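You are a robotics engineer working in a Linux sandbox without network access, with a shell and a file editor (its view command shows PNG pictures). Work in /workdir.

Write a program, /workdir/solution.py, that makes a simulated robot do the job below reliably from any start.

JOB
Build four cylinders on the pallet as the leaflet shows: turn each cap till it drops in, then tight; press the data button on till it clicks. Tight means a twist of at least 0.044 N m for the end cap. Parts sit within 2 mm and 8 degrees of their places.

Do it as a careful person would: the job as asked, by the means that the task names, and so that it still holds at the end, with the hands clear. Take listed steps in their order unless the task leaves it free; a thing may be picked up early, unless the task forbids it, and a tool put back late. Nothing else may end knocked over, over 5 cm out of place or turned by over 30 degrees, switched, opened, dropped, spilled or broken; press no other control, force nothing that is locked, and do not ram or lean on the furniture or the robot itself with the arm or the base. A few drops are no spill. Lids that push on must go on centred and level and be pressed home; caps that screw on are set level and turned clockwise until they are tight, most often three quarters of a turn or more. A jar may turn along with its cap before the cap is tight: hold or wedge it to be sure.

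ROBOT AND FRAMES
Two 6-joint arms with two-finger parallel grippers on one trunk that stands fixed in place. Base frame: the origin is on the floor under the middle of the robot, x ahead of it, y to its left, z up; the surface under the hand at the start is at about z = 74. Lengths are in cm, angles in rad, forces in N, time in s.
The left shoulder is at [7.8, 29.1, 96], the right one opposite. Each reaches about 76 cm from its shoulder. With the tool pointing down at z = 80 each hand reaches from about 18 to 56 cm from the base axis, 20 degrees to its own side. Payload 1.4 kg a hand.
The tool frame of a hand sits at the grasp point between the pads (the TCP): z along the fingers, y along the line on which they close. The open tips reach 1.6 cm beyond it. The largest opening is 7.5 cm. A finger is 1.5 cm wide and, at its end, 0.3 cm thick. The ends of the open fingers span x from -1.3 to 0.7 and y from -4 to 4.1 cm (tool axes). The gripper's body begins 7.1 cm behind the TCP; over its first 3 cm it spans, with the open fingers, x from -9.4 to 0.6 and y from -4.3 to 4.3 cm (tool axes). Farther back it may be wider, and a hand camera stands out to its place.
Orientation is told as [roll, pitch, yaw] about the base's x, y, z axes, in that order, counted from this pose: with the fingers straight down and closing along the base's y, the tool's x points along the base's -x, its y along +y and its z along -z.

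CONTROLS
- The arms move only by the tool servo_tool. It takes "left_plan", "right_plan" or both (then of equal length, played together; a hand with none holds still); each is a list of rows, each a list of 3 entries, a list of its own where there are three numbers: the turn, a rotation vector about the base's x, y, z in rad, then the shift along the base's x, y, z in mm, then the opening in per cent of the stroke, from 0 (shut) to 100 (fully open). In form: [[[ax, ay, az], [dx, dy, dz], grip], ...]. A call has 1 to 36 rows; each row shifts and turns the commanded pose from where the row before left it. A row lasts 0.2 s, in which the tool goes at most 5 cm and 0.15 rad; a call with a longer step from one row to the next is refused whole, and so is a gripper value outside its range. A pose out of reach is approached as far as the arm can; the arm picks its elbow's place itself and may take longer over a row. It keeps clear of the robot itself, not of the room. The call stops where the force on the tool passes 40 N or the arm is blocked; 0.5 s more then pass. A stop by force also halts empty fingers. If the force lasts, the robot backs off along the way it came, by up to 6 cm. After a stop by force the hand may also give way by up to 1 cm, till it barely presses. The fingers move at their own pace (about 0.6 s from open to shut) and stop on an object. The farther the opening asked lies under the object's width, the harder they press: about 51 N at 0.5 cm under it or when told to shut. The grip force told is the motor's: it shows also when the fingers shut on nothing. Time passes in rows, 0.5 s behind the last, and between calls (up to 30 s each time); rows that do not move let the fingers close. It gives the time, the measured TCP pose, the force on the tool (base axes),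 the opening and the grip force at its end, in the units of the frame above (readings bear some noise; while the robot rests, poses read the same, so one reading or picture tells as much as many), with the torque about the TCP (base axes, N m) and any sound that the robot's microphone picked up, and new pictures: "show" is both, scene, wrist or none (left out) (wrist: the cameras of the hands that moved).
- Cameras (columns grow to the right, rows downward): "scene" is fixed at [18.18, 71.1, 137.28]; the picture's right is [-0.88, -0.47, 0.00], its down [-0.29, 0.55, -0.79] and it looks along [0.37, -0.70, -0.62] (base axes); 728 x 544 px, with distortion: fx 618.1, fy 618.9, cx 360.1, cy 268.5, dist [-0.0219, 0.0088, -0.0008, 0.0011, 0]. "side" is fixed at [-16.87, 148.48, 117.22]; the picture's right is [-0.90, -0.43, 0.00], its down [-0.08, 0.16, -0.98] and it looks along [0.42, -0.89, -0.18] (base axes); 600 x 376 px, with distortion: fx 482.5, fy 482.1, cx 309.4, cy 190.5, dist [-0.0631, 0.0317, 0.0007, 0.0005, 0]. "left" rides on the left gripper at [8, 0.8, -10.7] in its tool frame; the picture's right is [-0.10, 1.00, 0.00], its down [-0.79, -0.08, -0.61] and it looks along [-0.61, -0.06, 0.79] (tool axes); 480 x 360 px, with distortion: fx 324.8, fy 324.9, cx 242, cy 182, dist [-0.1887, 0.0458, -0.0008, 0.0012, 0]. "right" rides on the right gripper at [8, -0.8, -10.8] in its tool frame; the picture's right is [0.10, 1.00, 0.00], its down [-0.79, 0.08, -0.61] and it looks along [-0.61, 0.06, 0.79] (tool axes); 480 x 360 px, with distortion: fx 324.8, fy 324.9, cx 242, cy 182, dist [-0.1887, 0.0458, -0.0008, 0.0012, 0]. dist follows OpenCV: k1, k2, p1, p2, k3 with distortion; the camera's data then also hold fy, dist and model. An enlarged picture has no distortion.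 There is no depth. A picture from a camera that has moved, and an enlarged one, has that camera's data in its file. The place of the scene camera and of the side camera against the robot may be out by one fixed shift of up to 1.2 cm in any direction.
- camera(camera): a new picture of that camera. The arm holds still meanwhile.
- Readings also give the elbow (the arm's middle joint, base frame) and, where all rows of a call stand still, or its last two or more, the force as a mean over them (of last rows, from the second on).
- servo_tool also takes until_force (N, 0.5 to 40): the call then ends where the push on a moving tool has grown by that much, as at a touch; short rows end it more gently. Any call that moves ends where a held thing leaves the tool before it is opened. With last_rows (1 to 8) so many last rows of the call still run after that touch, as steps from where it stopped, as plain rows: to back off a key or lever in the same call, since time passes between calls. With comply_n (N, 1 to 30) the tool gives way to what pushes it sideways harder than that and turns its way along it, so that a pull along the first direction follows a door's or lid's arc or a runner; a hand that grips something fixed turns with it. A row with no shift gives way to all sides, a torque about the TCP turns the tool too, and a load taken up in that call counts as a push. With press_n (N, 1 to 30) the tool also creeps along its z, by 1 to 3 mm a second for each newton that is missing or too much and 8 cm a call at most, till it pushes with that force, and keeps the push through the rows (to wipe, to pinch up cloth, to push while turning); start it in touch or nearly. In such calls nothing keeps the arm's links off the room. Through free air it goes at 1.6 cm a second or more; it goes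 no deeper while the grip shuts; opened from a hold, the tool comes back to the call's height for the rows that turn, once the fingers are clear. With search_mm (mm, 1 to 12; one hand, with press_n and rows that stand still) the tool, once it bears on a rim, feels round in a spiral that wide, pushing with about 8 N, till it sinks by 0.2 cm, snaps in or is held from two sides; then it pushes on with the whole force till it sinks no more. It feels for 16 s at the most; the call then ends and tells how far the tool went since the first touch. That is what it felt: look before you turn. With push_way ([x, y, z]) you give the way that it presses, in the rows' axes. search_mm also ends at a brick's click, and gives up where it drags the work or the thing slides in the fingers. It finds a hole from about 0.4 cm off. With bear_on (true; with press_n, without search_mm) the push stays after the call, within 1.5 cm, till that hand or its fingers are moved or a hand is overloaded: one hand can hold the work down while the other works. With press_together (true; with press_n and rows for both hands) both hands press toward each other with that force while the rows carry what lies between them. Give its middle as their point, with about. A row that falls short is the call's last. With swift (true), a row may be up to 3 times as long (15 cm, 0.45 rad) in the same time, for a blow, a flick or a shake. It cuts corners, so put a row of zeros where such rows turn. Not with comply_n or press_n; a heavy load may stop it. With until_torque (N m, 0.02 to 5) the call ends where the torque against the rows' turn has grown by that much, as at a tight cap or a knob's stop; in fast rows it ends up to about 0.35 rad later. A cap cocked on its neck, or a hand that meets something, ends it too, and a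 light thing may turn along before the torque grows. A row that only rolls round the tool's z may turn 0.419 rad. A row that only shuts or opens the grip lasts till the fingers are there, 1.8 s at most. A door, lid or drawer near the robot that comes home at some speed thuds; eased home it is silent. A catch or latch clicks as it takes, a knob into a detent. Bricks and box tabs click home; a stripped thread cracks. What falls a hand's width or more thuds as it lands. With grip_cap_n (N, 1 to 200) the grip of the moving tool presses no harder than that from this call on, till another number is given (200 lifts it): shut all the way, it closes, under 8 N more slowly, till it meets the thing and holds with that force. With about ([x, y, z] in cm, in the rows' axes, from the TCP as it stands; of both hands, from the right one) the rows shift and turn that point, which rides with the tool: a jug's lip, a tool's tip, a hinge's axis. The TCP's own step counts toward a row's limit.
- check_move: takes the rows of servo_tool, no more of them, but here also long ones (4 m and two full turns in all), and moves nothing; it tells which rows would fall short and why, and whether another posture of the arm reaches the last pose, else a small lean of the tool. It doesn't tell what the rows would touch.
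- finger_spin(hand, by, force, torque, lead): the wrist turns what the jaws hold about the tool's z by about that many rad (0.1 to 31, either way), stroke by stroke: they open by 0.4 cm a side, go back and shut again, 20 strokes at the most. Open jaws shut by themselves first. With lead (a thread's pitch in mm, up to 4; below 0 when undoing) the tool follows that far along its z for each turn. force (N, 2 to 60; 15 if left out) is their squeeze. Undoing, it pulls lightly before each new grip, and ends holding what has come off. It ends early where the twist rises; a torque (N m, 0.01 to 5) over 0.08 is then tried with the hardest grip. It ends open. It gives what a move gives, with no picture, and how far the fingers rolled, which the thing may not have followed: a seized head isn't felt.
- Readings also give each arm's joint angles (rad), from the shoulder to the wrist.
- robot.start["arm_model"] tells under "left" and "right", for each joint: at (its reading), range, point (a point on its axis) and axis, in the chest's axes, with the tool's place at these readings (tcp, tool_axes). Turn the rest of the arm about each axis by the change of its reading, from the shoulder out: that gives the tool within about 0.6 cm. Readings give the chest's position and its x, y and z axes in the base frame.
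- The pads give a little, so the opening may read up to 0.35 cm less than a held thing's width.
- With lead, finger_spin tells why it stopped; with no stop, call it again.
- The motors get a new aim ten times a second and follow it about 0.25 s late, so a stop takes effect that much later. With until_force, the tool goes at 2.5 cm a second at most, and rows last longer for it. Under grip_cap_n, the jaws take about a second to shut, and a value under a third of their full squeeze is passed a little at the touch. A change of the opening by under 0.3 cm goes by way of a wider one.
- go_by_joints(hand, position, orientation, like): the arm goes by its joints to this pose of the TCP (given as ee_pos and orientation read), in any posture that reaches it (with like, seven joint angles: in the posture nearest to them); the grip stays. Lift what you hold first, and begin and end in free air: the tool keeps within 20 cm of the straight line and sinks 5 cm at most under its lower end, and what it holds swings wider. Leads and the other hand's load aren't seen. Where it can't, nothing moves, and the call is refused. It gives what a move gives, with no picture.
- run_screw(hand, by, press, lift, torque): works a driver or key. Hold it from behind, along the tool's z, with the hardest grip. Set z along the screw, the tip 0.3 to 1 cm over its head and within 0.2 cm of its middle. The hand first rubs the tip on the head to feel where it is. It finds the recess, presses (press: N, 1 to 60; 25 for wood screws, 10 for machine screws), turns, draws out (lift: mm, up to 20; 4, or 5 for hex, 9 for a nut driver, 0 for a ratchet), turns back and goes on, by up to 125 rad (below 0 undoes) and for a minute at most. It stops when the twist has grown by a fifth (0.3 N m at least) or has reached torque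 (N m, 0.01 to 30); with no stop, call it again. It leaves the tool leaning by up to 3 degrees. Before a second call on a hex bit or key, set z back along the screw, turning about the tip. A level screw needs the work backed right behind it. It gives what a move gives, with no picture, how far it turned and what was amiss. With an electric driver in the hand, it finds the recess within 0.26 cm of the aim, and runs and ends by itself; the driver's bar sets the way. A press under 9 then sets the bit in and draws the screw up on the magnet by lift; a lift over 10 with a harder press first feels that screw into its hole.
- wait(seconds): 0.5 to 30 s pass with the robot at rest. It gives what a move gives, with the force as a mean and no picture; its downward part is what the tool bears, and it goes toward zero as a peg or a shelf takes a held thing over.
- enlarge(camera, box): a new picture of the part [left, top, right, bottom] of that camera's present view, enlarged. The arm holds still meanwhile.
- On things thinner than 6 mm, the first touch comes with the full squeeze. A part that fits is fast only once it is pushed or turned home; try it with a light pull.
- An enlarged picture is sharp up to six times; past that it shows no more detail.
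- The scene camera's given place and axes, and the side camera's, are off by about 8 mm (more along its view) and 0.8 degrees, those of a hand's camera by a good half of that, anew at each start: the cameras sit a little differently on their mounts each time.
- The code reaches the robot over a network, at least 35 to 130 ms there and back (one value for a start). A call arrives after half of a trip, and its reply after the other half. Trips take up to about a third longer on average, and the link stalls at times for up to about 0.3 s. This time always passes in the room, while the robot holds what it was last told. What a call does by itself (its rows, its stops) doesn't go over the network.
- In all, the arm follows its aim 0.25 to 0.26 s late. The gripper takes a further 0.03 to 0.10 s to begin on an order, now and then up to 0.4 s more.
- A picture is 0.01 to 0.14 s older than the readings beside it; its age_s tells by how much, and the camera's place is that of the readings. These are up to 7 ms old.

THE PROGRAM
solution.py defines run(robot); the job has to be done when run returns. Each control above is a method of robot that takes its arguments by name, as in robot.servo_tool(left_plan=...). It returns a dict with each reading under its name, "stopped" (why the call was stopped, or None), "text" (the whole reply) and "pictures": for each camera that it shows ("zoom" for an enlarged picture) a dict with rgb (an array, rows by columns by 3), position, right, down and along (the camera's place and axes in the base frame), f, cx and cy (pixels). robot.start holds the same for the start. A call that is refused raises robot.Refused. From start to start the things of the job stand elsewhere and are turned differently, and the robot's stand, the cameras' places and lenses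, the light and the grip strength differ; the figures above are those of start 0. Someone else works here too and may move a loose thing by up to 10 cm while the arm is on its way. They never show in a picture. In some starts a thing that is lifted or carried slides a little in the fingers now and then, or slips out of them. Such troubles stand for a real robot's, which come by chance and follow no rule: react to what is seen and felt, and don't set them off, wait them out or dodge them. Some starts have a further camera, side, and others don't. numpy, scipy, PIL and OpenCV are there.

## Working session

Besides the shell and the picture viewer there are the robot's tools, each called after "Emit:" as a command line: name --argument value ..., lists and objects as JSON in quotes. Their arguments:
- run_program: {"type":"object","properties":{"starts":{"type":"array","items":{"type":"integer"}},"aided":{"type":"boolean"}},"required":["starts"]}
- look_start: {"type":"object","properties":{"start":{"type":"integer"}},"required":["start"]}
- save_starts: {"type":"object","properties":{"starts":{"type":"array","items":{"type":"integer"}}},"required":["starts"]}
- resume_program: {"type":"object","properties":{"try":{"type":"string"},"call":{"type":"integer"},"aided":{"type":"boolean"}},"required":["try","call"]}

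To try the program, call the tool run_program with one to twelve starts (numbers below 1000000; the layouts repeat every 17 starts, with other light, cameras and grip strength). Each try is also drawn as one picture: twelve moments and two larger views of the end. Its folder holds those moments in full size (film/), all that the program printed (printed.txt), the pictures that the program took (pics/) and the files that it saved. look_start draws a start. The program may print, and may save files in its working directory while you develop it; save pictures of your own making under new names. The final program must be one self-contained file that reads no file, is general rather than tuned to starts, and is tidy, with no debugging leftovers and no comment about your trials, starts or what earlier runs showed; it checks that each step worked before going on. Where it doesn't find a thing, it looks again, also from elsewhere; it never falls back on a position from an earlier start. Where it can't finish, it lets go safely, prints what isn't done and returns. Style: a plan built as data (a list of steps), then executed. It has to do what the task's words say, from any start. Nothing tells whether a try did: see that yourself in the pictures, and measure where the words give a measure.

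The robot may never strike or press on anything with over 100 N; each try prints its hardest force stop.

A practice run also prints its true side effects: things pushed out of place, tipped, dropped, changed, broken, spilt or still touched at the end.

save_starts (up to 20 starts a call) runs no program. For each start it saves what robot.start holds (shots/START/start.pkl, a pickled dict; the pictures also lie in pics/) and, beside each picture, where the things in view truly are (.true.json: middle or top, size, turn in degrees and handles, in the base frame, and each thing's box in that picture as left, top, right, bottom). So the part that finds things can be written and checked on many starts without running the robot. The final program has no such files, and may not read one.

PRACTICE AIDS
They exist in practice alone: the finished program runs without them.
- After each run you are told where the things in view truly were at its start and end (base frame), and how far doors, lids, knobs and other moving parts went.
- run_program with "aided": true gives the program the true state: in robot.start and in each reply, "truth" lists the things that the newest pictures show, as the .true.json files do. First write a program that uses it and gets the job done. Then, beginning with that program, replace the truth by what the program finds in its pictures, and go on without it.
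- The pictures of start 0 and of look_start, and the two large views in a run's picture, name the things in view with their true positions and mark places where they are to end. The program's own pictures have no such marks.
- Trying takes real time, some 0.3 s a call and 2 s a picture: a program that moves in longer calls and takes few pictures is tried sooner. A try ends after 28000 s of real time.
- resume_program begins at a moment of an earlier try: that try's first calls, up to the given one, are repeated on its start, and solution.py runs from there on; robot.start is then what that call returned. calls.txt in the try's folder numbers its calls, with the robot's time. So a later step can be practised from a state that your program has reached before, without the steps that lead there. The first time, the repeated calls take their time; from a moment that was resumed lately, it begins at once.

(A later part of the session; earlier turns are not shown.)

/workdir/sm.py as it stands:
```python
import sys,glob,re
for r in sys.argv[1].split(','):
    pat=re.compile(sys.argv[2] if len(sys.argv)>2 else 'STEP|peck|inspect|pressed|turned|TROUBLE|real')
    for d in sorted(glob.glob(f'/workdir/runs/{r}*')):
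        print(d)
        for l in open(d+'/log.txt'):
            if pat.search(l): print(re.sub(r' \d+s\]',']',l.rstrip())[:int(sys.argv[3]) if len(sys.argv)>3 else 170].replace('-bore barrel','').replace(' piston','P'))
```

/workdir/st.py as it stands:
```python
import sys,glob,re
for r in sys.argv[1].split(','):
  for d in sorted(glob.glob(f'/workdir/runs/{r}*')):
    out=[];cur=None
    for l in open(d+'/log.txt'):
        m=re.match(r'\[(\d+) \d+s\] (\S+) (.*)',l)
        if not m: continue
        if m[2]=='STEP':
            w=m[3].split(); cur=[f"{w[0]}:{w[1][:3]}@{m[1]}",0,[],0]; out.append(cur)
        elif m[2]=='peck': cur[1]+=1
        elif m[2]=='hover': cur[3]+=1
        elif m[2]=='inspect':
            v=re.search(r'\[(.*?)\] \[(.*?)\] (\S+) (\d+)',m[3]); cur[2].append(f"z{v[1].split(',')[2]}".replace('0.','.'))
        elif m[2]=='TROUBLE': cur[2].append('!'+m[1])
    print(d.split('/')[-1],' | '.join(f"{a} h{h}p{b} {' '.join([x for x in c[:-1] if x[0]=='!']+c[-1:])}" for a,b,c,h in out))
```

```bash
cd /workdir; sed -n 1,300p src/e_job.py
```

```text
# ----------------------------------------------------------------------------------------- job

# Poses of the left hand as Hand.polar gives them; those of the right hand are their mirror images.
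PARK = (19.0, 0.55, 100.0, -0.25, 0.19)
LOOKOUTS = ((24.0, -0.45, 100.0, 0.0, 0.3), (24.0, -0.7, 101.0, 0.0, -0.05),
            (20.0, 0.0, 101.0, 0.0, 0.0), (38.0, -0.3, 99.0, 0.0, 0.3), (38.0, -0.8, 97.0, 0.0, 0.15))
TWIST = 1.6 * 0.044                        # N m: well over what counts as tight
SUNK = 0.2                                 # a cap that stands no higher over its seat has dropped in
ATTEMPTS = 4


class Job:
    """What is known of the table, and the moves that the steps of the plan are made of."""

    def __init__(self, robot):
        self.hands = [Hand(robot, side) for side in ("left", "right")]
        self.scene = Eye(robot, "scene")
        self.pallet, self.middle = None, None          # the pallet's pose; the y of the work place
        self.filled = [[] for _ in range(PIN + 1)]     # the kinds that sit at each place
        self.loose = []
        self.stands = []                               # wherever a part has stood on the table
        self.mirages = []                              # sightings that a closer look did not bear out
        self.tried = []                                # (hand, point, yaw) of the present step's attempts
        self.busy = None                               # the hand that is not parked

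    # ---- finding things

    def missing(self):
        """The kinds of which more are needed than are known."""
        known = [part.kind for part in self.loose] + sum(self.filled, [hand.kind for hand in self.hands])
        return [kind for kind in KINDS if known.count(kind) < kind.count]

    def viewpoints(self):
        """Yields cameras, each after it has got a new view of the table."""
        for lookout in LOOKOUTS:
            for hand in sorted(self.hands, key=lambda hand: hand is not self.busy):
                self.take_over(hand)
                hand.travel(hand.mirrored(*lookout), None if hand.kind else STROKE)
                yield hand
            if lookout is LOOKOUTS[0]:
                self.take_over(None)
                yield self.scene

    def survey(self, enough):
        """Looks for the pallet and the missing parts from one viewpoint after another."""
        found = False
        for eye in self.viewpoints():
            pallet = self.find_pallet(eye)
            if pallet and not found:
                self.pallet, found = pallet, True
            if found:                      # all cameras' sightings are lined up by the pallet
                self.scan(eye, self.pallet.p - (pallet or self.pallet).p)
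                if enough():
                    return
        if not found:
            raise Trouble("the pallet was not found")

    def find_pallet(self, eye):
        """The pallet's pose as this camera sees it, or None."""
        area, facing = ((around(self.pallet.p, 16.0), self.pallet.R[:, 0]) if self.pallet
                        else (WORK_AREA, heading(0.0)))
        match = eye.find_pallet(eye.look(), self.filled, area, facing)
        return eye.level(match.pose, PLATE) if match.good() else None

    def scan(self, eye, shift):
        """Goes over the camera's view piece by piece and notes the missing parts that it shows."""
        tried = []
        area = [(max(WORK_AREA[0][0], self.pallet.p[0] - 32.0), self.pallet.p[0] + 27.0),
                (self.pallet.p[1] - 48.0, self.pallet.p[1] + 48.0)]
        for middle in itertools.product((0.5, 0.2, 0.8), repeat=2):
            if not self.missing():
                break
            shot = eye.enlarge(eye.size * middle, 0.4 * eye.size[0])
            for kind in self.missing():
                for place in candidates(shot, kind, area):
                    if any(other is kind and norm(place - seen) < 1.5 for other, seen in tried):
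                        continue
                    tried.append((kind, place))
                    match = None if self.is_known(kind, place + shift) else eye.examine(shot, kind, place, 1.0)
                    if match and not self.is_known(kind, eye.grounded(match.pose.p) + shift):
                        self.note(kind, eye.grounded(match.pose.p) + shift)

    def is_known(self, kind, place):
        """Whether a sighting is on the pallet, at a known part, or has twice proved false."""
        on_pallet = (np.abs((self.pallet.inv() @ place)[:2]) < PLATE_HALF).all()
        known = any(norm((part.place - place)[:2]) < (3.2 if part.kind is kind else 2.0) for part in self.loose)
        return on_pallet or known or sum(other is kind and norm((seen - place)[:2]) < 3.2
                                         for other, seen in self.mirages) > 1

    def note(self, kind, place):
        self.loose.append(Loose(kind, place))
        self.stands.append(place)
        return self.loose[-1]

    def spot(self, place, height):
        """The point at this height over the plate in the middle of a pocket, or on the pin."""
        return self.pallet @ np.r_[(POCKETS + ((0.0, 0.0),))[place], height]

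    def track_pallet(self, hand, *balls):
        """Fits the pallet anew in the view of a hand that is over it; returns a picture of the balls."""
        spread = [0.5, 0.5, 0.3, 0.01, 0.01, 0.02]
        for radius in (3.0, 6.0):
            shots = [hand.look()] + ([hand.look(*balls)] if balls else [])
            match = fit_pallet(shots[:1], self.filled, self.pallet, spread, 0.35, hand.solids())
            if not match.good(0.7):
                match = max(match, pallet_near(shots[0], self.filled, self.pallet, radius, hand.solids()),
                            key=lambda m: m.quality)
            if match.good(0.6):
                break
            hand.rest(3)
        else:
            raise Trouble("the pallet is not where it was")
        if balls:
            match = fit_pallet(shots, self.filled, match.pose, spread, 0.15, hand.solids())
        self.pallet = hand.level(match.pose, PLATE)
        shots[-1].camera = hand.camera
        return shots[-1]

    def surround(self, place, kind):
        """What hides the lower edges of a part that sinks into its place."""
        rim = 1.45 if self.filled[place][:1] not in ([], [kind]) else -0.12
        return [drum(Pose(self.spot(place, 0.0)), 3.0, -3.0, 1.7 if kind is CAP else rim)]

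    def sight(self, hand, place):
        """Looks at a place and at the held part; returns the place's middle at the plate's height."""
        kind = hand.kind
        shot = self.track_pallet(hand, (self.spot(place, 0.8), 2.8), kind.ball(hand.part.p, 0.5))
        hand.check_hold(shot, self.surround(place, kind))
        middle = self.spot(place, 0.0)
        if self.filled[place]:
            base = Pose(self.spot(place, -POCKET_DEPTH))
            match = fit_part(shot, self.filled[place][0], base, [0.1, 0.1, 0.1, 0.005, 0.005, 1.0], 0.15,
                             hand.solids() + [drum(self.pallet, 20.0, -3.0, 0.0)])
            if match.good(0.6):
                middle = match.pose.p + UP * POCKET_DEPTH
        return middle

    # ---- carrying

    def take_over(self, hand):
        """Makes this hand the one that works; the other is parked."""
        if self.busy not in (None, hand):
            self.busy.travel(self.busy.mirrored(*PARK))
        self.busy = hand

    def come_over(self, hand, kind, place, height, yaw, lean, opening=None):
        """Takes the hand to where it holds a part of this kind at a height over the place."""
        self.take_over(hand)
        for _ in range(3):
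            above = self.spot(place, height)
            if not hand.reaches(grasp_pose(kind, self.spot(place, kind.seat), yaw, lean), 0.2):
                break
            hand.travel(grasp_pose(kind, above, yaw, lean), opening)
            self.track_pallet(hand)
            if norm(self.spot(place, height) - above) < 1.5:
                return
        raise Trouble("the pallet has moved away")

    def room(self):
        return Room(self.middle, self.pallet, self.filled, self.loose, self.tried)

    def choose(self, kind, place):
        """The part for this place and its carries, leaving the other places parts that suit them."""
        if not any(part.kind is kind for part in self.loose):
            self.survey(lambda: any(part.kind is kind for part in self.loose))
        parts = [part for part in self.loose if part.kind is kind]
        if not parts:
            raise Trouble(f"no {kind.name} was found")
        room = self.room()
        places = [place] + [step.place for step in PLAN if step.kind is kind and step.place != place
                            and kind not in self.filled[step.place]]
        ends = [self.spot(other, kind.seat) for other in places[:len(parts)]]
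        costs = [[min([way.cost for way in room.carries(self.hands, kind, part.place, end)] + [4.0])
                  for part in parts] for end in ends]
        part = parts[linear_sum_assignment(costs)[1][0]]
        routes = [[way] for way in room.carries(self.hands, kind, part.place, ends[0])[:1]]
        if not routes or routes[0][0].cost > 2.0:
            for spot in room.free_spots(self.stands, (part.place + ends[0]) / 2):
                routes += [[first, second] for first in room.carries(self.hands, kind, part.place, spot)[:1]
                           for second in room.carries(self.hands, kind, spot, ends[0])[:1]]
        if not routes:
            raise Trouble(f"no way was found to carry the {kind.name}")
        return part, min(routes, key=lambda route: route[-1].cost + 0.3 * route[0].cost + 0.8 * len(route))

    def fetch(self, kind, place):
        """Brings a part of this kind to well above the place; returns the hand that holds it."""
        for _ in range(ATTEMPTS + 2):
            part, route = self.choose(kind, place)
            for way in route:
                if not self.pick(way, part):
                    break
                if way is route[-1]:
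                    self.tried.append((way.hand, way.to, way.put))
                    self.come_over(way.hand, kind, place, max(kind.mouth + 2.0, 3.6), way.put, way.lean)
                    return way.hand
                part = self.set_down(way.hand, way.to, way.put, way.lean)
        raise Trouble(f"the {kind.name} could not be taken")

    def pick(self, way, part):
        """Takes the part; False if it stands elsewhere now, so that its carry has to be planned anew."""
        hand, kind = way.hand, part.kind
        self.take_over(hand)
        self.tried.append((hand, part.place, way.take))
        hand.travel(backed_off(grasp_pose(kind, part.place, way.take, way.lean), HOVER), kind.width + GAPE)
        self.loose.remove(part)
        for _ in range(2):
            seen = hand.find_part(kind, part.place, [other.place for other in self.loose if other.kind is kind])
            if seen and (norm(seen.p - part.place) > 3.0
                         or not hand.reaches(grasp_pose(kind, seen.p, way.take, way.lean), 0.4)):
                self.note(kind, seen.p)
                return False
            if seen and hand.grasp(kind, seen, way.take, way.lean):
                return True
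        self.mirages.append((kind, part.place))
        raise Trouble(f"the {kind.name} is not where it was seen")

    def set_down(self, hand, spot, yaw, lean):
        """Stands the held part on the table and notes it there."""
        kind = hand.kind
        hand.travel(backed_off(grasp_pose(kind, spot, yaw, lean), HOVER))
        hand.check_hold()
        for height in (1.2, -0.3):
            hand.move(hand.placing(spot + UP * height), pace=1.0)
        place = np.r_[hand.part.p[:2], TABLE]
        hand.release()
        hand.move(backed_off(hand.pose, HOVER), pace=1.5)
        seen = hand.find_part(kind, place)
        if seen is None:
            raise Trouble(f"the {kind.name} was lost in setting it down")
        return self.note(kind, seen.p)

    def put_aside(self, hand):
        """Stands the held part on an open spot that the hand can reach as it holds it."""
        room, lean = self.room(), yaw_and_lean(hand.placing(hand.part.p).R)[1]
        ways = [(room.strain(hand, hand.kind, spot, swing, lean), swing, tuple(spot))
                for spot in room.free_spots(self.stands, hand.pose.p, 8) for swing in SWINGS]
        strain, swing, spot = min(ways, default=(np.inf, 0.0, None))
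        if strain == np.inf:
            raise Trouble(f"no room was found to put the {hand.kind.name} down")
        self.set_down(hand, np.array(spot), bearing(spot - hand.base) + swing, lean)

    # ---- fitting

    def offset(self, hand, place):
        """How far the held part is from just meeting the rim of its place, by a new look."""
        middle = self.sight(hand, place)
        return hand.part.p - middle - UP * hand.kind.mouth

    def hover(self, hand, place, off, bias, slack, sunk=0.0):
        """Brings the held part from this offset to just over the middle of its place; returns its offset."""
        clear, swing = 0.4, 1.2
        for slack in slack + 0.015 * np.arange(9):
            goal = hand.part.p + (UP * clear - off - bias) * (0.7 if norm((off + bias)[:2]) < 0.15 else 1.0)
            hand.dip(hand.placing(goal), swing + sunk, swing)
            off, sunk = self.offset(hand, place), 0.0
            say("hover", hand.kind.name, off, np.degrees(hand.part.axis[:2]), bias)
            if norm((off + bias)[:2]) < slack and hand.part.tilt < 0.04:
                break
        return off

    def try_in(self, hand, place, tries):
        """Centres the held part just over its place and lowers it, so many times at the most.

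        Returns whether it has gone in; if not, it is left clear of the rim.
        """
        kind = hand.kind
        depth = kind.mouth - kind.let_go
        off, bias, sunk = self.offset(hand, place), np.zeros(3), 0.0
        for _ in range(tries):
            off = self.hover(hand, place, off, bias, 0.07, sunk)
            sunk = max(off[2] + bias[2] + depth, 0.0)
            hand.move(hand.pose.shifted(-UP * sunk), pace=0.4)
            height = self.offset(hand, place)
            say("peck", kind.name, height, np.degrees(hand.part.axis[:2]), tr(hand.part.p))
            height = height[2]
            if height + bias[2] < -0.4 * depth:
                return True
            if kind is not SPRING:         # resting on the rim, it shows how far off its distance is judged
                ray = hand.part.p - hand.camera.p
                bias = 0.3 * bias - 0.7 * height * ray / ray[2]
        hand.move(hand.pose.shifted(UP * (sunk + 0.9)), pace=0.8)
        return False

    def let_go(self, hand, place):
        """Opens the fingers from the part that has gone in, and draws them away."""
        self.filled[place].append(hand.kind)
        hand.release()
        hand.move(hand.pose.shifted(UP * 3.0), pace=0.8)

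    def attend(self, place):
        """Has a hand over a place that is filled; returns it, with the yaw and the lean that suit it."""
        kind = self.filled[place][-1]
        home = self.spot(place, kind.seat)
        ways = self.room().carries(self.hands, kind, home, home)
        if not ways:
            raise Trouble(f"the {kind.name} is out of reach")
        way = min(ways, key=lambda way: way.cost - (way.hand is self.busy))
        self.come_over(way.hand, kind, place, kind.seat + kind.bite + 3.0, way.put, way.lean, kind.span)
```

```bash
cd /workdir; sed -n 300,560p src/e_job.py; cat dev.py y1.py mk.sh
```

```text
        self.come_over(way.hand, kind, place, kind.seat + kind.bite + 3.0, way.put, way.lean, kind.span)
        return way.hand, way.put, way.lean

    def inspect(self, hand, place):
        """The pose of the last part of a place, and how high it stands over its seat."""
        kind = self.filled[place][-1]
        shot = self.track_pallet(hand, (self.spot(place, 1.1), 2.9))
        home = Pose(self.spot(place, kind.seat))
        solids = hand.solids() + self.surround(place, kind)
        guesses = [home.shifted(UP * height) for height in np.arange(0.0, kind.mouth - kind.seat + 0.35, 0.7)]
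        if kind is CAP:                    # off the middle, it lies with one side high
            guesses += [Pose(self.spot(place, kind.mouth - 0.05) + 0.15 * side, rot(0.095 * np.cross(side, UP)))
                        for side in circle(1.0, 0.0, 6)]
        match = max((fit_part(shot, kind, guess, [0.1, 0.1, 0.4, 0.04, 0.04, 1.0], 0.5, solids)
                     for guess in guesses), key=lambda m: m.weight)
        say("inspect", kind.name, match.pose.p - home.p, np.degrees(match.pose.axis[:2]), match.quality, match.samples, tr(home.p))
        if not match.good(0.5):
            raise Trouble(f"the {kind.name} is not seen on its place")
        return match.pose, match.pose.p[2] - home.p[2] + kind.radius * max(0.0, match.pose.tilt - 0.03)

    def bear_on(self, hand, place, yaw, lean, load):
        """Presses both fingertips on the last part of a place; returns their pose and its top."""
        kind, axes = self.filled[place][-1], tool_axes(yaw, lean)
        tips = axes @ [np.interp(lean, [-0.05, 0.05], [TIP_FAR, TIP_NEAR]), 0.0, TIP_Z + 0.05]
        top = self.inspect(hand, place)[0] @ (UP * kind.height)
        hand.dip(Pose(top + UP * 0.8 - tips, axes), 1.2, 1.2)
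        top = self.inspect(hand, place)[0] @ (UP * kind.height)
        touch = Pose(top - tips, axes)
        hand.press((touch.shifted(UP * 0.5), 0.0), (touch, 0.0), (touch, load))
        say("pressed", load, hand.pose.p - touch.p, hand.reply[hand.name + "_force"], extra(hand))
        return touch, top

    def push(self, place, load):
        """Presses on the last part of a place; returns how high it then stands over its seat."""
        hand, yaw, lean = self.attend(place)
        self.bear_on(hand, place, yaw, lean, load)
        hand.rise(2.5)
        return self.inspect(hand, place)[1]

    def twist(self, hand, place, lean, load):
        """Presses both fingertips on the cap and turns them clockwise; True if the cap held them up."""
        touch, top = self.bear_on(hand, place, self.facing(hand, place) + 0.6, lean, load)
        for angle in np.linspace(0.3, 1.2, 4):
            goal = touch.turned(rot(-UP * angle), top)
            stopped = hand.press((goal, load), pace=0.9, until_torque=TWIST)
            say("turned", np.degrees(self.facing(hand, place) + 0.6 - yaw_and_lean(hand.pose.R)[0]), hand.pose.p - goal.p, hand.reply[hand.name + "_force"], hand.reply[hand.name + "_wrist_torque"], tr(top), stopped)
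            if stopped or norm((hand.pose.p - goal.p)[:2]) > 0.5:      # the tips must stay on the cap
                break
        hand.rise(2.5)
        return "torque" in (stopped or "")

    def facing(self, hand, place):
        return bearing(self.spot(place, 0.0) - hand.base)

    def pinch(self, hand, place, swing, lean):
        """Closes the fingers lightly on a barrel and its cap: being equally wide, they line up."""
        barrel, yaw = self.filled[place][0], self.facing(hand, place) + swing
        hand.opening = barrel.width + 2.2
        hand.move(grasp_pose(barrel, self.spot(place, 2.0), yaw, lean), pace=1.8)
        self.track_pallet(hand)
        if not hand.settle(grasp_pose(barrel, self.spot(place, barrel.seat + 0.3), yaw, lean)):
            raise Trouble("the fingers did not get round the barrel")
        hand.opening = 0.0
        hand.rest(4, grip_cap_n=8.0)
        say("pinched", hand.width, tr(self.spot(place, 0.0)))
        hand.open(barrel.width + 2.2)
        hand.move(hand.pose.shifted(UP * 2.6), pace=1.2)
        say("unpinched", tr(self.spot(place, 0.0)))

    def lay_cap(self, hand, place):
        """Lays the held cap on the middle of its barrel and opens the fingers."""
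        off = self.hover(hand, place, self.offset(hand, place), np.zeros(3), 0.1)
        hand.move(hand.pose.shifted(-UP * off[2]), pace=0.4)
        self.filled[place].append(CAP)
        hand.release()
        say("laid", tr(self.spot(place, 0.0)))

    def lift_cap(self, hand, place, cap, yaw, lean):
        """Takes the cap that lies on a barrel by its rim, and lifts it off; False if that fails."""
        axes = tool_axes(yaw, lean)
        rim = cap @ (UP * CAP.height) - UP * CAP.radius * abs(cap.axis @ axes[:, 1])
        rim[2] = max(rim[2] - 0.22, self.spot(place, BARREL_TOP + 0.3)[2])
        goal = Pose(rim - axes @ [0.3 * np.clip(lean / 0.35, -1, 1), 0.0, TIP_Z + 0.25 * np.tan(abs(lean))], axes)
        hand.opening = CAP.width + GAPE
        if norm(rotvec(axes @ hand.pose.R.T)) > 0.15:
            hand.move(hand.pose.shifted(UP * max(0.0, goal.p[2] + 1.6 - hand.pose.p[2])),
                      goal.shifted(UP * 1.6), pace=1.8)
            self.track_pallet(hand)
        for _ in range(3):
            if hand.settle(goal):
                hand.opening = CAP.width - 0.6
                hand.rest(4, grip_cap_n=CAP.squeeze)
                say("regrip", hand.width, hand.pose.p - goal.p, rim[2] - PLATE, tr(self.spot(place, 0.0)))
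                if hand.width < CAP.width - 0.3:
                    goal = goal.shifted(-0.06 * UP)
                elif hand.pose.p[2] - goal.p[2] + rim[2] > self.spot(place, BARREL_TOP + 0.15)[2]:
                    hand.kind, hand.grip = self.filled[place].pop(), hand.pose.inv() @ cap
                    hand.move(hand.pose.shifted(UP * 1.0), pace=0.5)
                    say("lifted", hand.width, tr(self.spot(place, 0.0)))
                    return True
                hand.open(CAP.width + GAPE)                            # it missed, or has the barrel too
        return False

    # ---- the steps

    def prepare(self, step):
        for hand in self.hands:
            hand.travel(hand.mirrored(*PARK))
            if not (hand.find_fingers() or hand.find_fingers()):
                print(f"the {hand.name} hand's fingers were not made out; its camera is taken as given")
        self.pallet = self.find_pallet(self.scene)
        aside = station_middle(self.scene.look(), self.pallet) - self.pallet.p[1] if self.pallet else 0.0
        self.survey(lambda: not self.missing())
        self.middle = self.pallet.p[1] + aside

    def set_in(self, step):
        kind, place = step.kind, step.place
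        if kind in self.filled[place]:
            hand = self.attend(place)[0]
        else:
            hand = self.fetch(kind, place)
            if not (self.try_in(hand, place, 4) or self.try_in(hand, place, 4)):
                raise Trouble(f"the {kind.name} would not go in")
            self.let_go(hand, place)
        play = 0.15 + 0.25 * (kind.mouth - kind.seat)
        if self.inspect(hand, place)[1] > play and self.push(place, 5.0) > play:
            raise Trouble(f"the {kind.name} does not sit home")

    def press_home(self, step):
        for load in (10.0, 18.0, 26.0):
            if self.push(step.place, load) < 0.1 and any(hand.clicked for hand in self.hands):
                return
        raise Trouble("the data button did not click")

    def turn_in(self, step):
        """Tries the cap on its barrel, a twelfth of a turn farther each time, till it drops in."""
        place = step.place
        if CAP in self.filled[place]:
            hand, _, lean = self.attend(place)
        else:
            hand = self.fetch(CAP, place)
            lean = yaw_and_lean(hand.pose.R)[1]
            self.lay_cap(hand, place)
        for _ in range(9):
            cap, height = self.inspect(hand, place)
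            swing = wrap(yaw_and_lean(hand.pose.R)[0] - self.facing(hand, place))
            if height > SUNK and cap.tilt > 0.045:
                hand.move(hand.pose.shifted(UP * 1.5), pace=1.2)
                for swing in sorted(SWEEP[[0, -1]], key=lambda end: abs(end - swing)):
                    self.pinch(hand, place, swing, lean)
                cap, height = self.inspect(hand, place)
            if height <= SUNK:
                hand.move(hand.pose.shifted(UP * 2.0), pace=1.2)
                return
            turn = min(range(len(SWEEP)), key=lambda turn: 0.02 * abs(SWEEP[turn] - swing) + (cap.tilt > 0.045)
                       * abs(cap.axis @ heading(self.facing(hand, place) + SWEEP[turn] + PI / 2)))
            if self.lift_cap(hand, place, cap, self.facing(hand, place) + SWEEP[turn], lean):
                onward = rot(UP * (SWEEP[(turn + 1) % len(SWEEP)] - SWEEP[turn]))
                hand.move(hand.pose.shifted(UP * 0.6), hand.pose.shifted(UP * 0.6).turned(onward, hand.part.p), pace=1.5)
                self.lay_cap(hand, place)
        raise Trouble("the end cap would not drop in")

    def tighten(self, step):
        """Turns the cap till it has twice in a row held the fingers up with more twist than is asked."""
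        hand, _, lean = self.attend(step.place)
        held = []
        for load in (14.0, 14.0, 14.0, 14.0, 17.0, 17.0, 20.0, 20.0):
            held.append(self.twist(hand, step.place, lean, load))
            if held[-2:] == [True, True]:
                break
        if self.inspect(hand, step.place)[1] > SUNK or held[-2:] != [True, True]:
            raise Trouble("the end cap did not get tight")

    # ---- going through the plan

    def get_clear(self, hand):
        """Opens the fingers from anything but a part that they rightly hold, and lifts the hand."""
        if not hand.holds():
            hand.kind, hand.opening = None, max(hand.opening, hand.width + 1.0)
        hand.rest(3)
        hand.rise(np.clip(CRUISE - hand.pose.p[2], 0.0, 5.0))

    def empty(self, hand):
        if hand.kind:
            self.take_over(hand)
            self.put_aside(hand)

    def recover(self):
        """After trouble: gets the working hand clear and empty, and looks the table over again."""
        if self.busy:
            self.get_clear(self.busy)
        self.survey(lambda: not self.missing())
        for hand in self.hands:
            self.empty(hand)

    def carry_out(self, step):
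        """Does a step, recovering from trouble a few times; returns the last trouble, or None."""
        trouble, self.tried = None, []
        for _ in range(ATTEMPTS):
            try:
                if trouble:
                    self.recover()
                return step.action(self, step)
            except Trouble as raised:
                trouble = raised
                print(f"{step}: {trouble}")
                say("TROUBLE", trouble)
        return trouble

    def finish(self):
        """Puts down whatever is still held and parks the hands."""
        for hand in sorted(self.hands, key=lambda hand: hand is not self.busy):
            for tidy in (self.get_clear, self.empty, lambda hand: hand.travel(hand.mirrored(*PARK))):
                try:
                    tidy(hand)
                except Trouble as trouble:
                    print(f"in clearing up: {trouble}")


@dataclass(frozen=True)
class Step:
    action: object
    kind: Kind = None
    place: int = None

    def __str__(self):
        if self.kind is None:
            return "find the pallet and the parts"
        return f"{self.kind.name} on the pin" if self.place == PIN else f"{self.kind.name} at pocket {self.place + 1}"


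BARRELS = (WIDE_BARREL, WIDE_BARREL, NARROW_BARREL, NARROW_BARREL)
PISTONS = (LARGE_PISTON, LARGE_PISTON, SMALL_PISTON, SMALL_PISTON)
FAR_FIRST = (0, 2, 3, 1)
PLAN = ([Step(Job.prepare), Step(Job.set_in, BUTTON, PIN), Step(Job.press_home, BUTTON, PIN)]
        + [Step(Job.set_in, BARRELS[pocket], pocket) for pocket in FAR_FIRST]
        + [Step(Job.set_in, PISTONS[pocket], pocket) for pocket in FAR_FIRST]
        + [Step(Job.set_in, SPRING, pocket) for pocket in FAR_FIRST]
        + [Step(action, CAP, pocket) for pocket in FAR_FIRST for action in (Job.turn_in, Job.tighten)])


def run(robot):
    job, steps = Job(robot), list(PLAN)
    while steps and job.carry_out(steps[0]) is None:
        steps.pop(0)
    job.finish()
    if steps:
        print("Not done: " + "; ".join(str(step) for step in steps))


# ======================================================================= DEVELOPMENT ONLY
import pickle, base64, time, sys
class Watchdog(BaseException): pass
class Dev:
    most = 300; longest = 1500; began = time.monotonic()
    calls = CALL0; t = 0.0; log = open("log.txt", "w"); snaps = {}; fits = []; robot = None; truth = None
def f2(v, n=2): return str(np.round(np.asarray(v, float), n).tolist()).replace(" ", "")
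def say(*a, loud=False):
    line = f"[{Dev.calls} {Dev.t:.0f}s] " + " ".join(f2(x) if isinstance(x, (np.ndarray, float, np.floating)) else str(x) for x in a)
    Dev.log.write(line + "\n"); Dev.log.flush()
    if loud: print(line)
class Logged:
    def __init__(s, robot): s.r = robot; s.start = robot.start; s.Refused = robot.Refused; Dev.truth = robot.start.get("truth")
    def __getattr__(s, name):
        def call(**kw):
            if Dev.calls - CALL0 > Dev.most or time.monotonic() - Dev.began > Dev.longest: raise Watchdog("WATCHDOG")
            r = getattr(s.r, name)(**kw); Dev.calls += 1; Dev.t = r.get("t", Dev.t); Dev.truth = r.get("truth", Dev.truth)
            for h in ("left", "right"):
                if h + "_plan" in kw or kw.get("hand") == h:
                    p = kw.get(h + "_plan", [[[0] * 3] * 3]); extra = [l for l in r["text"].split("\n") if not l.startswith(("t:", "left_", "right_", "chest", "left j", "right j", "truth"))]
                    say("   ", h[0], len(p), "d", np.sum([x[1] for x in p], 0) / 10, "w", np.sum([x[0] for x in p], 0), "->", f2(r[h + "_ee_pos"]), "F", f2(r.get(h + "_mean force", r[h + "_force"]), 1), "T", f2(r[h + "_wrist_torque"]),
                        "g", r[h + "_grip_width"], r[h + "_grasp_force"], {k: v for k, v in kw.items() if "plan" not in k} or "", " | ".join(extra)[:400])
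            if name == "enlarge": r["pictures"]["zoom"]["call"] = Dev.calls
            return r
        return call
_shot_init = Shot.__init__
def _si(s, picture, camera): _shot_init(s, picture, camera); s.call = picture.get("call", 0)
Shot.__init__ = _si
def overlay(shot, name, *items, k=2):
    im = cv2.resize(shot.rgb, None, fx=k, fy=k).astype(np.uint8)[:, :, ::-1].copy()
    for outline, pose, solids, image in items:
        pts, px, n, c = visible_part(shot, outline, pose, solids)
        if len(px):
            d = nearest_edges(shot.rgb if image is None else image, px, n, c, 2.5)
            for a, e in zip(px, d): cv2.circle(im, tuple(int(q) for q in (a * k + (k - 1) / 2).round()), k, (255, 255, 0) if abs(e) < 1.1 else (255, 0, 255), -1)
    cv2.imwrite(f"o{shot.call:03d}_{name}.jpg", im)
_fit_part, _fit_pallet = fit_part, fit_pallet
def fit_part(shot, kind, guess, spread, radius, solids=()):
    m = _fit_part(shot, kind, guess, spread, radius, solids)
    say("  fit", shot.call, kind.name, m.pose.p, "moved", m.pose.p - guess.p, "tilt", f2(np.degrees(m.pose.axis[:2]), 1), "q", m.quality, m.samples)
    Dev.fits.append(dict(call=shot.call, kind=kind.name, cam=(shot.camera.p, shot.camera.R), pose=(m.pose.p, m.pose.R), guess=(guess.p, guess.R), spread=spread, radius=radius, solids=list(solids), q=m.quality))
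    if OVERLAYS: overlay(shot, kind.name.replace(" ", "_"), (kind.outline(m.pose.inv() @ shot.camera.p), m.pose, kind.solids(m.pose) + list(solids), None))
    return m
def fit_pallet(shots, filled, guess, spread, reach, solids=()):
    m = _fit_pallet(shots, filled, guess, spread, reach, solids); shot = shots[0]
    say("  fit", shot.call, "pallet", m.pose.p, "moved", m.pose.p - guess.p, "yaw", np.degrees(bearing(m.pose.R[:, 0])), "tilt", f2(np.degrees(m.pose.axis[:2]), 1), "q", m.quality, m.samples)
    Dev.fits.append(dict(call=shot.call, kind="pallet", cam=(shot.camera.p, shot.camera.R), pose=(m.pose.p, m.pose.R), guess=(guess.p, guess.R), spread=spread, radius=reach, solids=list(solids), q=m.quality, filled=[[k.name for k in f] for f in filled]))
    if OVERLAYS: overlay(shot, "pallet", (pallet_outline(filled, m.pose.inv() @ shot.camera.p), m.pose, pallet_solids(m.pose, filled) + list(solids), None))
    return m
def _pack(o):
    if isinstance(o, Kind): return ("K", o.name)
    if isinstance(o, Hand): return int(o.name == "right")
    if isinstance(o, Pose): return ("P", o.p, o.R)
    if isinstance(o, list): return [_pack(x) for x in o]
    if isinstance(o, tuple): return ("T", [_pack(x) for x in o])
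    if isinstance(o, dict): return {k: _pack(v) for k, v in o.items() if k not in ("robot", "reply", "hands", "scene") and not callable(v)}
    if o.__class__.__name__ == "Loose": return ("L", _pack(dict(o.__dict__)))
    return o
def _unpack(o):
    if isinstance(o, tuple):
        if o[0] == "K": return next(k for k in KINDS if k.name == o[1])
        if o[0] == "P": return Pose(o[1], o[2])
        if o[0] == "L": return Loose(**_unpack(o[1]))
        return tuple(_unpack(x) for x in o[1])
    if isinstance(o, list): return [_unpack(x) for x in o]
    if isinstance(o, dict): return {k: _unpack(v) for k, v in o.items()}
    return o
def snap(job, label=""):
    Dev.snaps[Dev.calls] = (label, _pack(dict(job.__dict__)), [_pack(dict(h.__dict__)) for h in job.hands], _pack(dict(job.scene.__dict__))); say("SNAP", label)
    pickle.dump(Dev.snaps, open("snaps.pkl", "wb")); pickle.dump(Dev.fits, open("fits.pkl", "wb"))
def restore(cls, robot):
    label, j, hs, sc = pickle.loads(base64.b64decode(STATE))
    job = cls.__new__(cls); job.__dict__.update(_unpack(j)); job.hands = []
    for d in hs:
        h = Hand.__new__(Hand); h.__dict__.update(_unpack(d)); h.robot = robot; job.hands.append(h)
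    job.scene = Eye.__new__(Eye); job.scene.__dict__.update(_unpack(sc)); job.scene.robot = robot
    job.busy = None if job.busy is None else job.hands[job.busy]
    r = robot.r.wait(seconds=0.5); Dev.calls += 1
    for h in job.hands: h.note(r)
    return job, label
def things():
    T = Dev.truth or []; return T['things'] if isinstance(T, dict) else T
def tr(near):
    return ' '.join(f"{t['name'].split()[-1]} {t['centre'][0]},{t['centre'][1]} z{t['centre'][2]} y{t['yaw']:.0f} t{t['tilt']}" for t in things() if norm(np.array(t['centre'][:2]) - near[:2]) < 2.9 and t['centre'][2] > 77 and ('cap' in t['name'] or 'barrel' in t['name']))
def extra(h): return ' | '.join(l for l in h.reply['text'].split('\n') if not l.startswith(("t:", "left_", "right_", "chest", "left j", "right j", "truth")))[:250]
_level = Hand.level
def _lv(h, seen, z):
    r = _level(h, seen, z); q = h.reply[h.name + "_joint angles"]
    say("  level", h.name[0], "q", f2(q, 3), "skew", f2(np.degrees(rotvec(h.skew)), 2), "sag", h.sag, "P" if z == PLATE else "T"); return r
Hand.level = _lv
import os
def run(robot):
    robot=Logged(robot); Dev.most=MOST; Dev.longest=LONGEST
    job,first=restore(Job,robot) if STATE else (Job(robot),0)
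    try:
        for n in range(first,LAST):
            snap(job,n); say('STEP',n,PLAN[n])
            t=job.carry_out(PLAN[n])
            if t: say('GAVE UP',n,PLAN[n],t,loud=True); break
            if n==0: say('pallet',job.pallet.p,job.middle,[k.name for k in job.missing()],' '.join(f"{p.kind.name[:3]}{f2(p.place[:2],0)}" for p in job.loose))
        else: snap(job,LAST)
        job.finish()
    finally: say('real',time.monotonic()-Dev.began,'cpu',time.process_time(),loud=True); pickle.dump(Dev.fits, open("fits.pkl", "wb"))
# mk.sh LAST MOST LONGEST [RUN CALL]
( echo "LAST=$1; MOST=$2; LONGEST=$3"; cat y1.py ) > x.py; shift 3; python3 build.py x.py "$@" noov
```

```bash
cd /workdir; python3 st.py 040 | head -80; cat offline.py | head -60; cat mont.py; cat an8.py
```

```text
040_start17 0:fin@0 h0p0  | 1:dat@84 h2p1 z.03 | 2:dat@125 h0p0 z.03 | 3:wid@136 h4p2 z.04 | 4:nar@173 h1p1 z.03 | 5:nar@196 h6p2 z.03 | 6:wid@239 h2p1 z.02 | 7:lar@264 h3p1 z.05 | 8:sma@295 h14p5 z.11 | 9:sma@375 h2p1 z.1 | 10:lar@401 h53p24 !484 !611 z.1 | 11:spr@736 h3p1 z.12 | 12:spr@766 h5p1 z.2 | 13:spr@803 h9p2 z.15 | 14:spr@855 h2p1 z.39 | 15:end@882 h11p0 z.03 | 16:end@993 h0p0 !1061 !1134 !1202 !1278
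040_start19 0:fin@0 h0p0  | 1:dat@74 h4p1 z.14 | 2:dat@111 h0p0 z.04 | 3:wid@124 h16p3 z.06 | 4:nar@219 h2p1 z.03 | 5:nar@268 h8p5 z.06 | 6:wid@330 h5p1 z.03 | 7:lar@367 h10p2 z.06 | 8:sma@424 h3p1 z.02 | 9:sma@456 h7p3 z.11 | 10:lar@504 h13p4 z.1 | 11:spr@574 h6p1 z.18 | 12:spr@616 h2p1 z.15 | 13:spr@655 h10p3 z.15 | 14:spr@713 h2p1 z.26 | 15:end@739 h4p0 !797 !804 !809 !814
040_start21 0:fin@0 h0p0  | 1:dat@232 h3p1 z.15 | 2:dat@262 h0p0 z.02 | 3:wid@274 h1p1 z.03 | 4:nar@298 h8p3 z.14 | 5:nar@348 h0p0 !353 !560 !766 !973
040_start24 0:fin@0 h0p0  | 1:dat@78 h1p1 z.05 | 2:dat@115 h0p0 z.06 | 3:wid@126 h7p1 z.06 | 4:nar@167 h8p2 z.14 | 5:nar@213 h2p1 z.03 | 6:wid@238 h3p1 z.16 | 7:lar@266 h9p1 !316 !321 !326 !331
040_start25 0:fin@0 h0p0  | 1:dat@90 h3p1 z.03 | 2:dat@120 h0p0 z.03 | 3:wid@131 h5p3 z.09 | 4:nar@176 h3p1 z.03 | 5:nar@208 h10p4 z.02 | 6:wid@267 h18p5 z.15 | 7:lar@356 h1p1 !361 z.25 | 8:sma@392 h12p5 z.1 | 9:sma@466 h3p2 z.1 | 10:lar@500 h29p11 !611 z.11 | 11:spr@672 h6p1 z.15 | 12:spr@718 h3p2 z.17 | 13:spr@749 h4p1 z.2 | 14:spr@780 h9p1 !826 !839 !849 !859
040_start26 0:fin@0 h0p0  | 1:dat@129 h4p1 z.1 | 2:dat@162 h0p0 z-.01 | 3:wid@173 h7p2 z.03 | 4:nar@218 h17p4 z.1 | 5:nar@297 h13p5 z.11 | 6:wid@372 h5p1 z.15 | 7:lar@406 h2p1 z.12 | 8:sma@433 h0p0 !443 !485 !488 !493
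040_start27 0:fin@0 h0p0  | 1:dat@69 h4p1 !75 z.15 | 2:dat@135 h0p0 z.04 | 3:wid@146 h2p1 z.17 | 4:nar@171 h6p1 z.03 | 5:nar@211 h4p2 z.06 | 6:wid@246 h4p2 z.11 | 7:lar@282 h1p1 z.06 | 8:sma@306 h2p1 z.17 | 9:sma@351 h4p1 z.17 | 10:lar@383 h31p12 !478 z.1 | 11:spr@559 h6p3 z.32 | 12:spr@614 h8p2 z.11 | 13:spr@662 h3p1 z.21 | 14:spr@706 h3p1 z.44 | 15:end@735 h3p0 z-.02 | 16:end@800 h0p0 z-.06 | 17:end@832 h11p0 !838 !862 !873 z.02 | 18:end@1017 h0p0 z-.06 | 19:end@1039 h8p0 z.03 | 20:end@1110 h0p0 z-.09 | 21:end@1142 h5p0 z.03 | 22:end@1174 h0p0 z-.13
040_start28 0:fin@0 h0p0  | 1:dat@83 h6p1 z.13 | 2:dat@138 h0p0 z.0 | 3:wid@149 h3p1 z.12 | 4:nar@181 h4p1 z.07 | 5:nar@223 h1p1 z.12 | 6:wid@247 h8p2 z.2 | 7:lar@293 h12p3 z.12 | 8:sma@354 h2p1 z.14 | 9:sma@382 h5p2 z.15 | 10:lar@421 h25p6 !472 z.12 | 11:spr@559 h11p2 z.35 | 12:spr@615 h38p11 !730 z.09 | 13:spr@809 h20p4 z.24 | 14:spr@898 h5p1 z.53 | 15:end@932 h16p0 z.02 | 16:end@1070 h0p0 z-.09 | 17:end@1120 h7p0 z-.05 | 18:end@1187 h0p0 z-.0 | 19:end@1218 h2p0 z.03 | 20:end@1243 h0p0 z-.11 | 21:end@1274 h8p0 !1323 z.01 | 22:end@1380 h0p0 z-.29
040_start29 0:fin@0 h0p0  | 1:dat@86 h3p1 z.13 | 2:dat@119 h0p0 z.01 | 3:wid@130 h10p3 !146 z.06 | 4:nar@219 h5p1 !235 z.11 | 5:nar@294 h2p1 z.07 | 6:wid@322 h4p1 z.15 | 7:lar@358 h7p2 z.11 | 8:sma@405 h2p1 z.15 | 9:sma@433 h27p9 !543 z.14 | 10:lar@595 h10p4 z.13 | 11:spr@653 h3p1 z.25 | 12:spr@682 h10p4 z.23 | 13:spr@740 h1p1 z.14 | 14:spr@768 h2p1 z.45 | 15:end@796 h1p0 z-.44 | 16:end@864 h0p0 !871 z-.48 | 17:end@899 h3p0 z-.09 | 18:end@947 h0p0 z-.1 | 19:end@978 h13p0 !1033 z-.45 | 20:end@1111 h0p0 !1127 !1159 !1191 !1223
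040_start31 0:fin@0 h0p0  | 1:dat@69 h6p1 z.18 | 2:dat@107 h0p0 z.03 | 3:wid@118 h11p3 z.09 | 4:nar@194 h8p2 z.11 | 5:nar@240 h2p1 !245 !256 !268 z.05 | 6:wid@330 h6p2 z.04 | 7:lar@372 h4p1 z.07 | 8:sma@407 h7p3 !412 z.13 | 9:sma@499 h4p2 z.12 | 10:lar@536 h2p1 z.05 | 11:spr@561 h3p1 z.3 | 12:spr@589 h6p2 z.27 | 13:spr@646 h6p3 z.21 | 14:spr@692 h2p1 z.38 | 15:end@717 h9p0 z.04 | 16:end@804 h0p0 z-.06 | 17:end@835 h3p0 z-.01 | 18:end@901 h0p0 z.0 | 19:end@960 h7p0 z.02 | 20:end@1024 h0p0 z-.1 | 21:end@1073 h6p0 z.02 | 22:end@1136 h0p0 z-.08
040_start32 0:fin@0 h0p0  | 1:dat@116 h45p5 !297 !306 !315 !324
040_start33 0:fin@0 h0p0  | 1:dat@89 h3p1 z.13 | 2:dat@120 h0p0 z.01 | 3:wid@131 h3p1 z-.0 | 4:nar@162 h3p1 !171 z.06 | 5:nar@211 h6p2 z.04 | 6:wid@255 h2p1 z.06 | 7:lar@301 h3p1 z.04 | 8:sma@329 h3p1 z.14 | 9:sma@359 h2p1 z.14 | 10:lar@385 h4p2 z.11 | 11:spr@422 h3p1 z.31 | 12:spr@451 h8p5 z.34 | 13:spr@511 h2p1 z.28 | 14:spr@538 h2p1 z.29 | 15:end@568 h4p0 !580 z.03 | 16:end@639 h0p0 z-.1 | 17:end@670 h7p0 z-.01 | 18:end@768 h0p0 z-.03 | 19:end@799 h6p0 z.02 | 20:end@851 h0p0 z.07 | 21:end@882 h0p0 !888 !922 !946 !991
"""helpers to use src/ offline"""
import glob,json,pickle,os
src=''.join(open(f).read() for f in sorted(glob.glob('/workdir/src/[a-z]_*.py')))
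exec(compile(src,'src','exec'))
def pic(run,n):
    f=glob.glob(f'{run}/pics/{n:03d}_*.json')[0]; p=json.load(open(f)); p['rgb']=cv2.imread(f[:-4]+'png')[:,:,::-1]; return p
def campose(p):
    u,_,v=np.linalg.svd(np.array([p[a] for a in ('right','down','along')]).T); return Pose(p['position'],u@v)
def draw(shot,outline,pose,solids=(),image=None,k=2):
    im=cv2.resize(shot.rgb,None,fx=k,fy=k).astype(np.uint8)[:,:,::-1].copy()
    pts,px,n,c=visible_part(shot,outline,pose,solids)
    if len(px):
        d=nearest_edges(shot.rgb if image is None else image,px,n,c,2.5)
        for a,e in zip(px,d): cv2.circle(im,tuple(int(q) for q in (a*k+(k-1)/2).round()),k,(255,255,0) if abs(e)<1.1 else (255,0,255),-1)
    return im
def rundir(r): return sorted(glob.glob(f'/workdir/runs/{r}*'),key=len)[0]
@functools.lru_cache(None)
def picmap(r):
    d=rundir(r); calls=[int(l.split()[0]) for l in open(d+'/calls.txt') if l.split()[-1]=='enlarge']; pics=sorted(glob.glob(d+'/pics/*_zoom.json'),key=lambda f:int(os.path.basename(f).split('_')[0]))
    return dict(zip(calls[::-1],pics[::-1]))
def shot_of(r,F):
    f=picmap(r)[F['call']]; p=json.load(open(f)); p['rgb']=cv2.imread(f[:-4]+'png')[:,:,::-1]; return Shot(p,Pose(*F['cam']))
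def fits_of(r): return pickle.load(open(rundir(r)+'/fits.pkl','rb'))
KN={k.name:k for k in KINDS}
import sys,cv2,numpy as np
def mont(files,out,cols=2,scale=1.0,label=True):
    ims=[cv2.imread(f) if isinstance(f,str) else f for f in files]
    h=max(i.shape[0] for i in ims); w=max(i.shape[1] for i in ims)
    rows=(len(ims)+cols-1)//cols
    M=np.zeros((rows*h,cols*w,3),np.uint8)
    for k,i in enumerate(ims):
        r,c=divmod(k,cols); M[r*h:r*h+i.shape[0],c*w:c*w+i.shape[1]]=i
        if label and isinstance(files[k],str): cv2.putText(M,files[k].split('/')[-1][:-4],(c*w+3,r*h+int(14/scale)),0,0.5/scale,(255,0,255),max(1,int(1/scale)))
    if scale!=1: M=cv2.resize(M,None,fx=scale,fy=scale,interpolation=cv2.INTER_AREA)
    cv2.imwrite(out,M)
if __name__=='__main__':
    mont(sys.argv[4:],sys.argv[1],int(sys.argv[2]),float(sys.argv[3]))
import sys
exec(open('offline.py').read())
from mont import mont
ims=[]
for a in sys.argv[1:]:
    r,c=a.split(':'); c=int(c)
    F=[f for f in fits_of(r) if f['call']==c and f['kind']=='pallet'][0]
    s=shot_of(r,F); filled=[[KN[n] for n in f] for f in F['filled']]; P=Pose(*F['guess'])
    ims.append(draw(s,pallet_outline(filled,P.inv()@s.camera.p),P,pallet_solids(P,filled)+F['solids']))
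mont(ims,'m.png',2,0.75)
```

```bash
cd /workdir; python3 sm.py 040_start17 'STEP|peck|hover|TROUBLE' 170 | sed -n '/STEP 10/,/STEP 11/p' | head -70
```

```text
[401] STEP 10 largeP at pocket 2
[417] hover largeP [0.08,0.0,0.68] [-0.9,0.06] [0.0,0.0,0.0]
[420] hover largeP [0.01,-0.07,0.54] [0.11,-0.17] [0.0,0.0,0.0]
[423] peck largeP [-0.03,-0.05,-0.06] [0.49,0.22] barrel 49.6,9.6 z78.7 y-109 t0
[426] hover largeP [-0.02,-0.09,0.39] [-0.28,0.08] [-0.03,0.02,0.04]
[429] hover largeP [0.0,-0.11,0.48] [-0.13,-0.06] [-0.03,0.02,0.04]
[432] hover largeP [-0.05,0.0,0.25] [0.02,-0.04] [-0.03,0.02,0.04]
[435] peck largeP [-0.09,0.0,0.03] [0.23,0.45] barrel 49.6,9.6 z78.7 y-109 t0
[438] hover largeP [0.1,0.04,0.42] [-0.06,-0.29] [0.0,-0.0,-0.01]
[441] hover largeP [0.06,-0.03,0.5] [-0.11,-0.34] [0.0,-0.0,-0.01]
[444] peck largeP [0.01,-0.0,-0.12] [0.54,-0.69] barrel 49.6,9.6 z78.7 y-109 t0
[447] hover largeP [0.01,-0.02,0.34] [-0.72,-0.06] [-0.06,0.03,0.08]
[450] peck largeP [-0.01,-0.01,-0.14] [-0.31,-0.15] barrel 49.6,9.6 z78.7 y-109 t0
[456] hover largeP [0.3,-0.1,1.27] [-0.84,0.35] [0.0,0.0,0.0]
[459] hover largeP [0.01,0.02,0.39] [-0.08,0.34] [0.0,0.0,0.0]
[462] peck largeP [0.01,0.02,-0.12] [0.12,0.05] barrel 49.6,9.6 z78.7 y-109 t0
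[465] hover largeP [0.07,-0.01,0.31] [0.12,0.08] [-0.07,0.04,0.09]
[468] peck largeP [0.03,0.01,-0.13] [0.33,-0.14] barrel 49.6,9.6 z78.7 y-109 t0
[471] hover largeP [0.06,0.03,0.23] [-0.29,0.21] [-0.09,0.05,0.12]
[474] hover largeP [0.12,-0.04,0.34] [-0.17,0.15] [-0.09,0.05,0.12]
[477] peck largeP [-0.0,0.03,-0.05] [-0.3,-0.13] barrel 49.6,9.6 z78.7 y-109 t0
[480] hover largeP [-0.0,-0.04,0.32] [-0.11,0.3] [-0.06,0.03,0.07]
[483] peck largeP [-0.01,-0.04,-0.12] [0.04,0.49] barrel 49.6,9.6 z78.7 y-109 t0
[484] TROUBLE the largeP would not go in
[526] hover largeP [0.26,-0.23,1.88] [-1.05,0.34] [0.0,0.0,0.0]
[529] hover largeP [-0.11,0.09,0.34] [-0.21,0.01] [0.0,0.0,0.0]
[532] hover largeP [0.07,0.03,0.51] [-0.49,0.13] [0.0,0.0,0.0]
[535] peck largeP [0.05,0.04,-0.12] [-0.38,0.16] barrel 49.6,9.6 z78.7 y-109 t0
[538] hover largeP [0.09,0.03,0.34] [0.06,-0.13] [-0.04,0.06,0.08]
[541] hover largeP [0.12,-0.0,0.36] [-0.26,-0.16] [-0.04,0.06,0.08]
[544] hover largeP [-0.01,-0.01,0.16] [0.57,-0.32] [-0.04,0.06,0.08]
[547] peck largeP [0.0,0.07,-0.0] [-0.03,-0.36] barrel 49.6,9.6 z78.7 y-109 t0
[550] hover largeP [0.03,-0.18,0.57] [0.5,0.29] [-0.01,0.02,0.03]
[553] hover largeP [-0.09,-0.04,0.16] [-0.52,0.58] [-0.01,0.02,0.03]
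[556] hover largeP [-0.09,-0.01,0.39] [0.24,0.21] [-0.01,0.02,0.03]
[559] hover largeP [0.17,-0.01,0.39] [0.26,-0.18] [-0.01,0.02,0.03]
[562] hover largeP [-0.03,0.03,0.33] [0.1,-0.07] [-0.01,0.02,0.03]
[565] peck largeP [0.02,0.0,-0.14] [0.15,-0.33] barrel 49.6,9.6 z78.7 y-109 t0
[568] hover largeP [0.08,-0.03,0.28] [-0.1,-0.11] [-0.05,0.08,0.11]
[571] peck largeP [0.03,0.03,-0.07] [-0.56,0.14] barrel 49.6,9.6 z78.7 y-109 t0
[577] hover largeP [0.32,-0.16,1.33] [0.05,-0.42] [0.0,0.0,0.0]
[580] hover largeP [0.03,0.05,0.39] [-0.61,0.33] [0.0,0.0,0.0]
[583] peck largeP [-0.01,0.06,-0.13] [-0.68,0.43] barrel 49.6,9.6 z78.7 y-109 t0
[586] hover largeP [0.03,-0.02,0.3] [0.29,0.05] [-0.05,0.07,0.09]
[589] peck largeP [0.01,0.03,-0.07] [-0.02,-0.05] barrel 49.6,9.6 z78.7 y-110 t0
[592] hover largeP [-0.03,0.01,0.29] [0.31,-0.09] [-0.04,0.06,0.08]
[595] hover largeP [-0.15,0.13,0.17] [0.73,-0.34] [-0.04,0.06,0.08]
[598] hover largeP [0.32,-0.26,0.55] [-0.66,0.64] [-0.04,0.06,0.08]
[601] hover largeP [-0.0,-0.09,0.48] [-0.21,0.27] [-0.04,0.06,0.08]
[604] peck largeP [-0.05,-0.07,-0.13] [-0.12,0.2] barrel 49.6,9.6 z78.7 y-110 t0
[607] hover largeP [0.02,-0.1,0.2] [0.06,0.02] [-0.05,0.08,0.11]
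[610] peck largeP [-0.05,-0.06,-0.09] [0.4,0.05] barrel 49.6,9.6 z78.7 y-110 t0
[611] TROUBLE the largeP would not go in
[651] hover largeP [0.25,-0.22,1.88] [-1.11,0.43] [0.0,0.0,0.0]
[654] hover largeP [-0.08,-0.06,0.34] [-0.25,-0.31] [0.0,0.0,0.0]
[657] hover largeP [0.03,0.01,0.43] [-0.08,-0.11] [0.0,0.0,0.0]
[660] peck largeP [-0.03,-0.02,-0.05] [-0.43,0.26] barrel 49.6,9.6 z78.7 y-110 t0
[663] hover largeP [0.08,-0.02,0.41] [0.17,-0.19] [-0.03,-0.0,0.04]
[666] peck largeP [-0.03,-0.02,-0.07] [0.35,-0.03] barrel 49.6,9.6 z78.7 y-110 t0
[669] hover largeP [0.02,0.0,0.34] [-0.02,-0.17] [-0.05,-0.0,0.06]
[672] peck largeP [-0.01,0.02,-0.15] [0.28,-0.08] barrel 49.6,9.6 z78.7 y-109 t0
[675] hover largeP [0.15,-0.08,0.41] [-0.17,-0.03] [-0.1,-0.0,0.12]
[678] hover largeP [0.07,-0.03,0.29] [-0.09,-0.21] [-0.1,-0.0,0.12]
[681] peck largeP [-0.03,-0.04,-0.05] [-0.19,0.11] barrel 49.6,9.6 z78.7 y-109 t0
[687] hover largeP [0.24,0.0,0.97] [-0.19,0.34] [0.0,0.0,0.0]
[690] hover largeP [0.14,0.04,0.56] [-0.03,0.29] [0.0,0.0,0.0]
[693] hover largeP [0.09,-0.01,0.54] [-0.29,0.27] [0.0,0.0,0.0]
[696] peck largeP [-0.0,0.02,-0.14] [-0.04,0.33] barrel 49.6,9.6 z78.7 y-109 t0
[699] hover largeP [0.04,-0.01,0.35] [-0.2,-0.03] [-0.09,-0.0,0.1]
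[702] peck largeP [0.0,-0.03,-0.15] [0.24,-0.05] barrel 49.6,9.6 z78.7 y-109 t0
```

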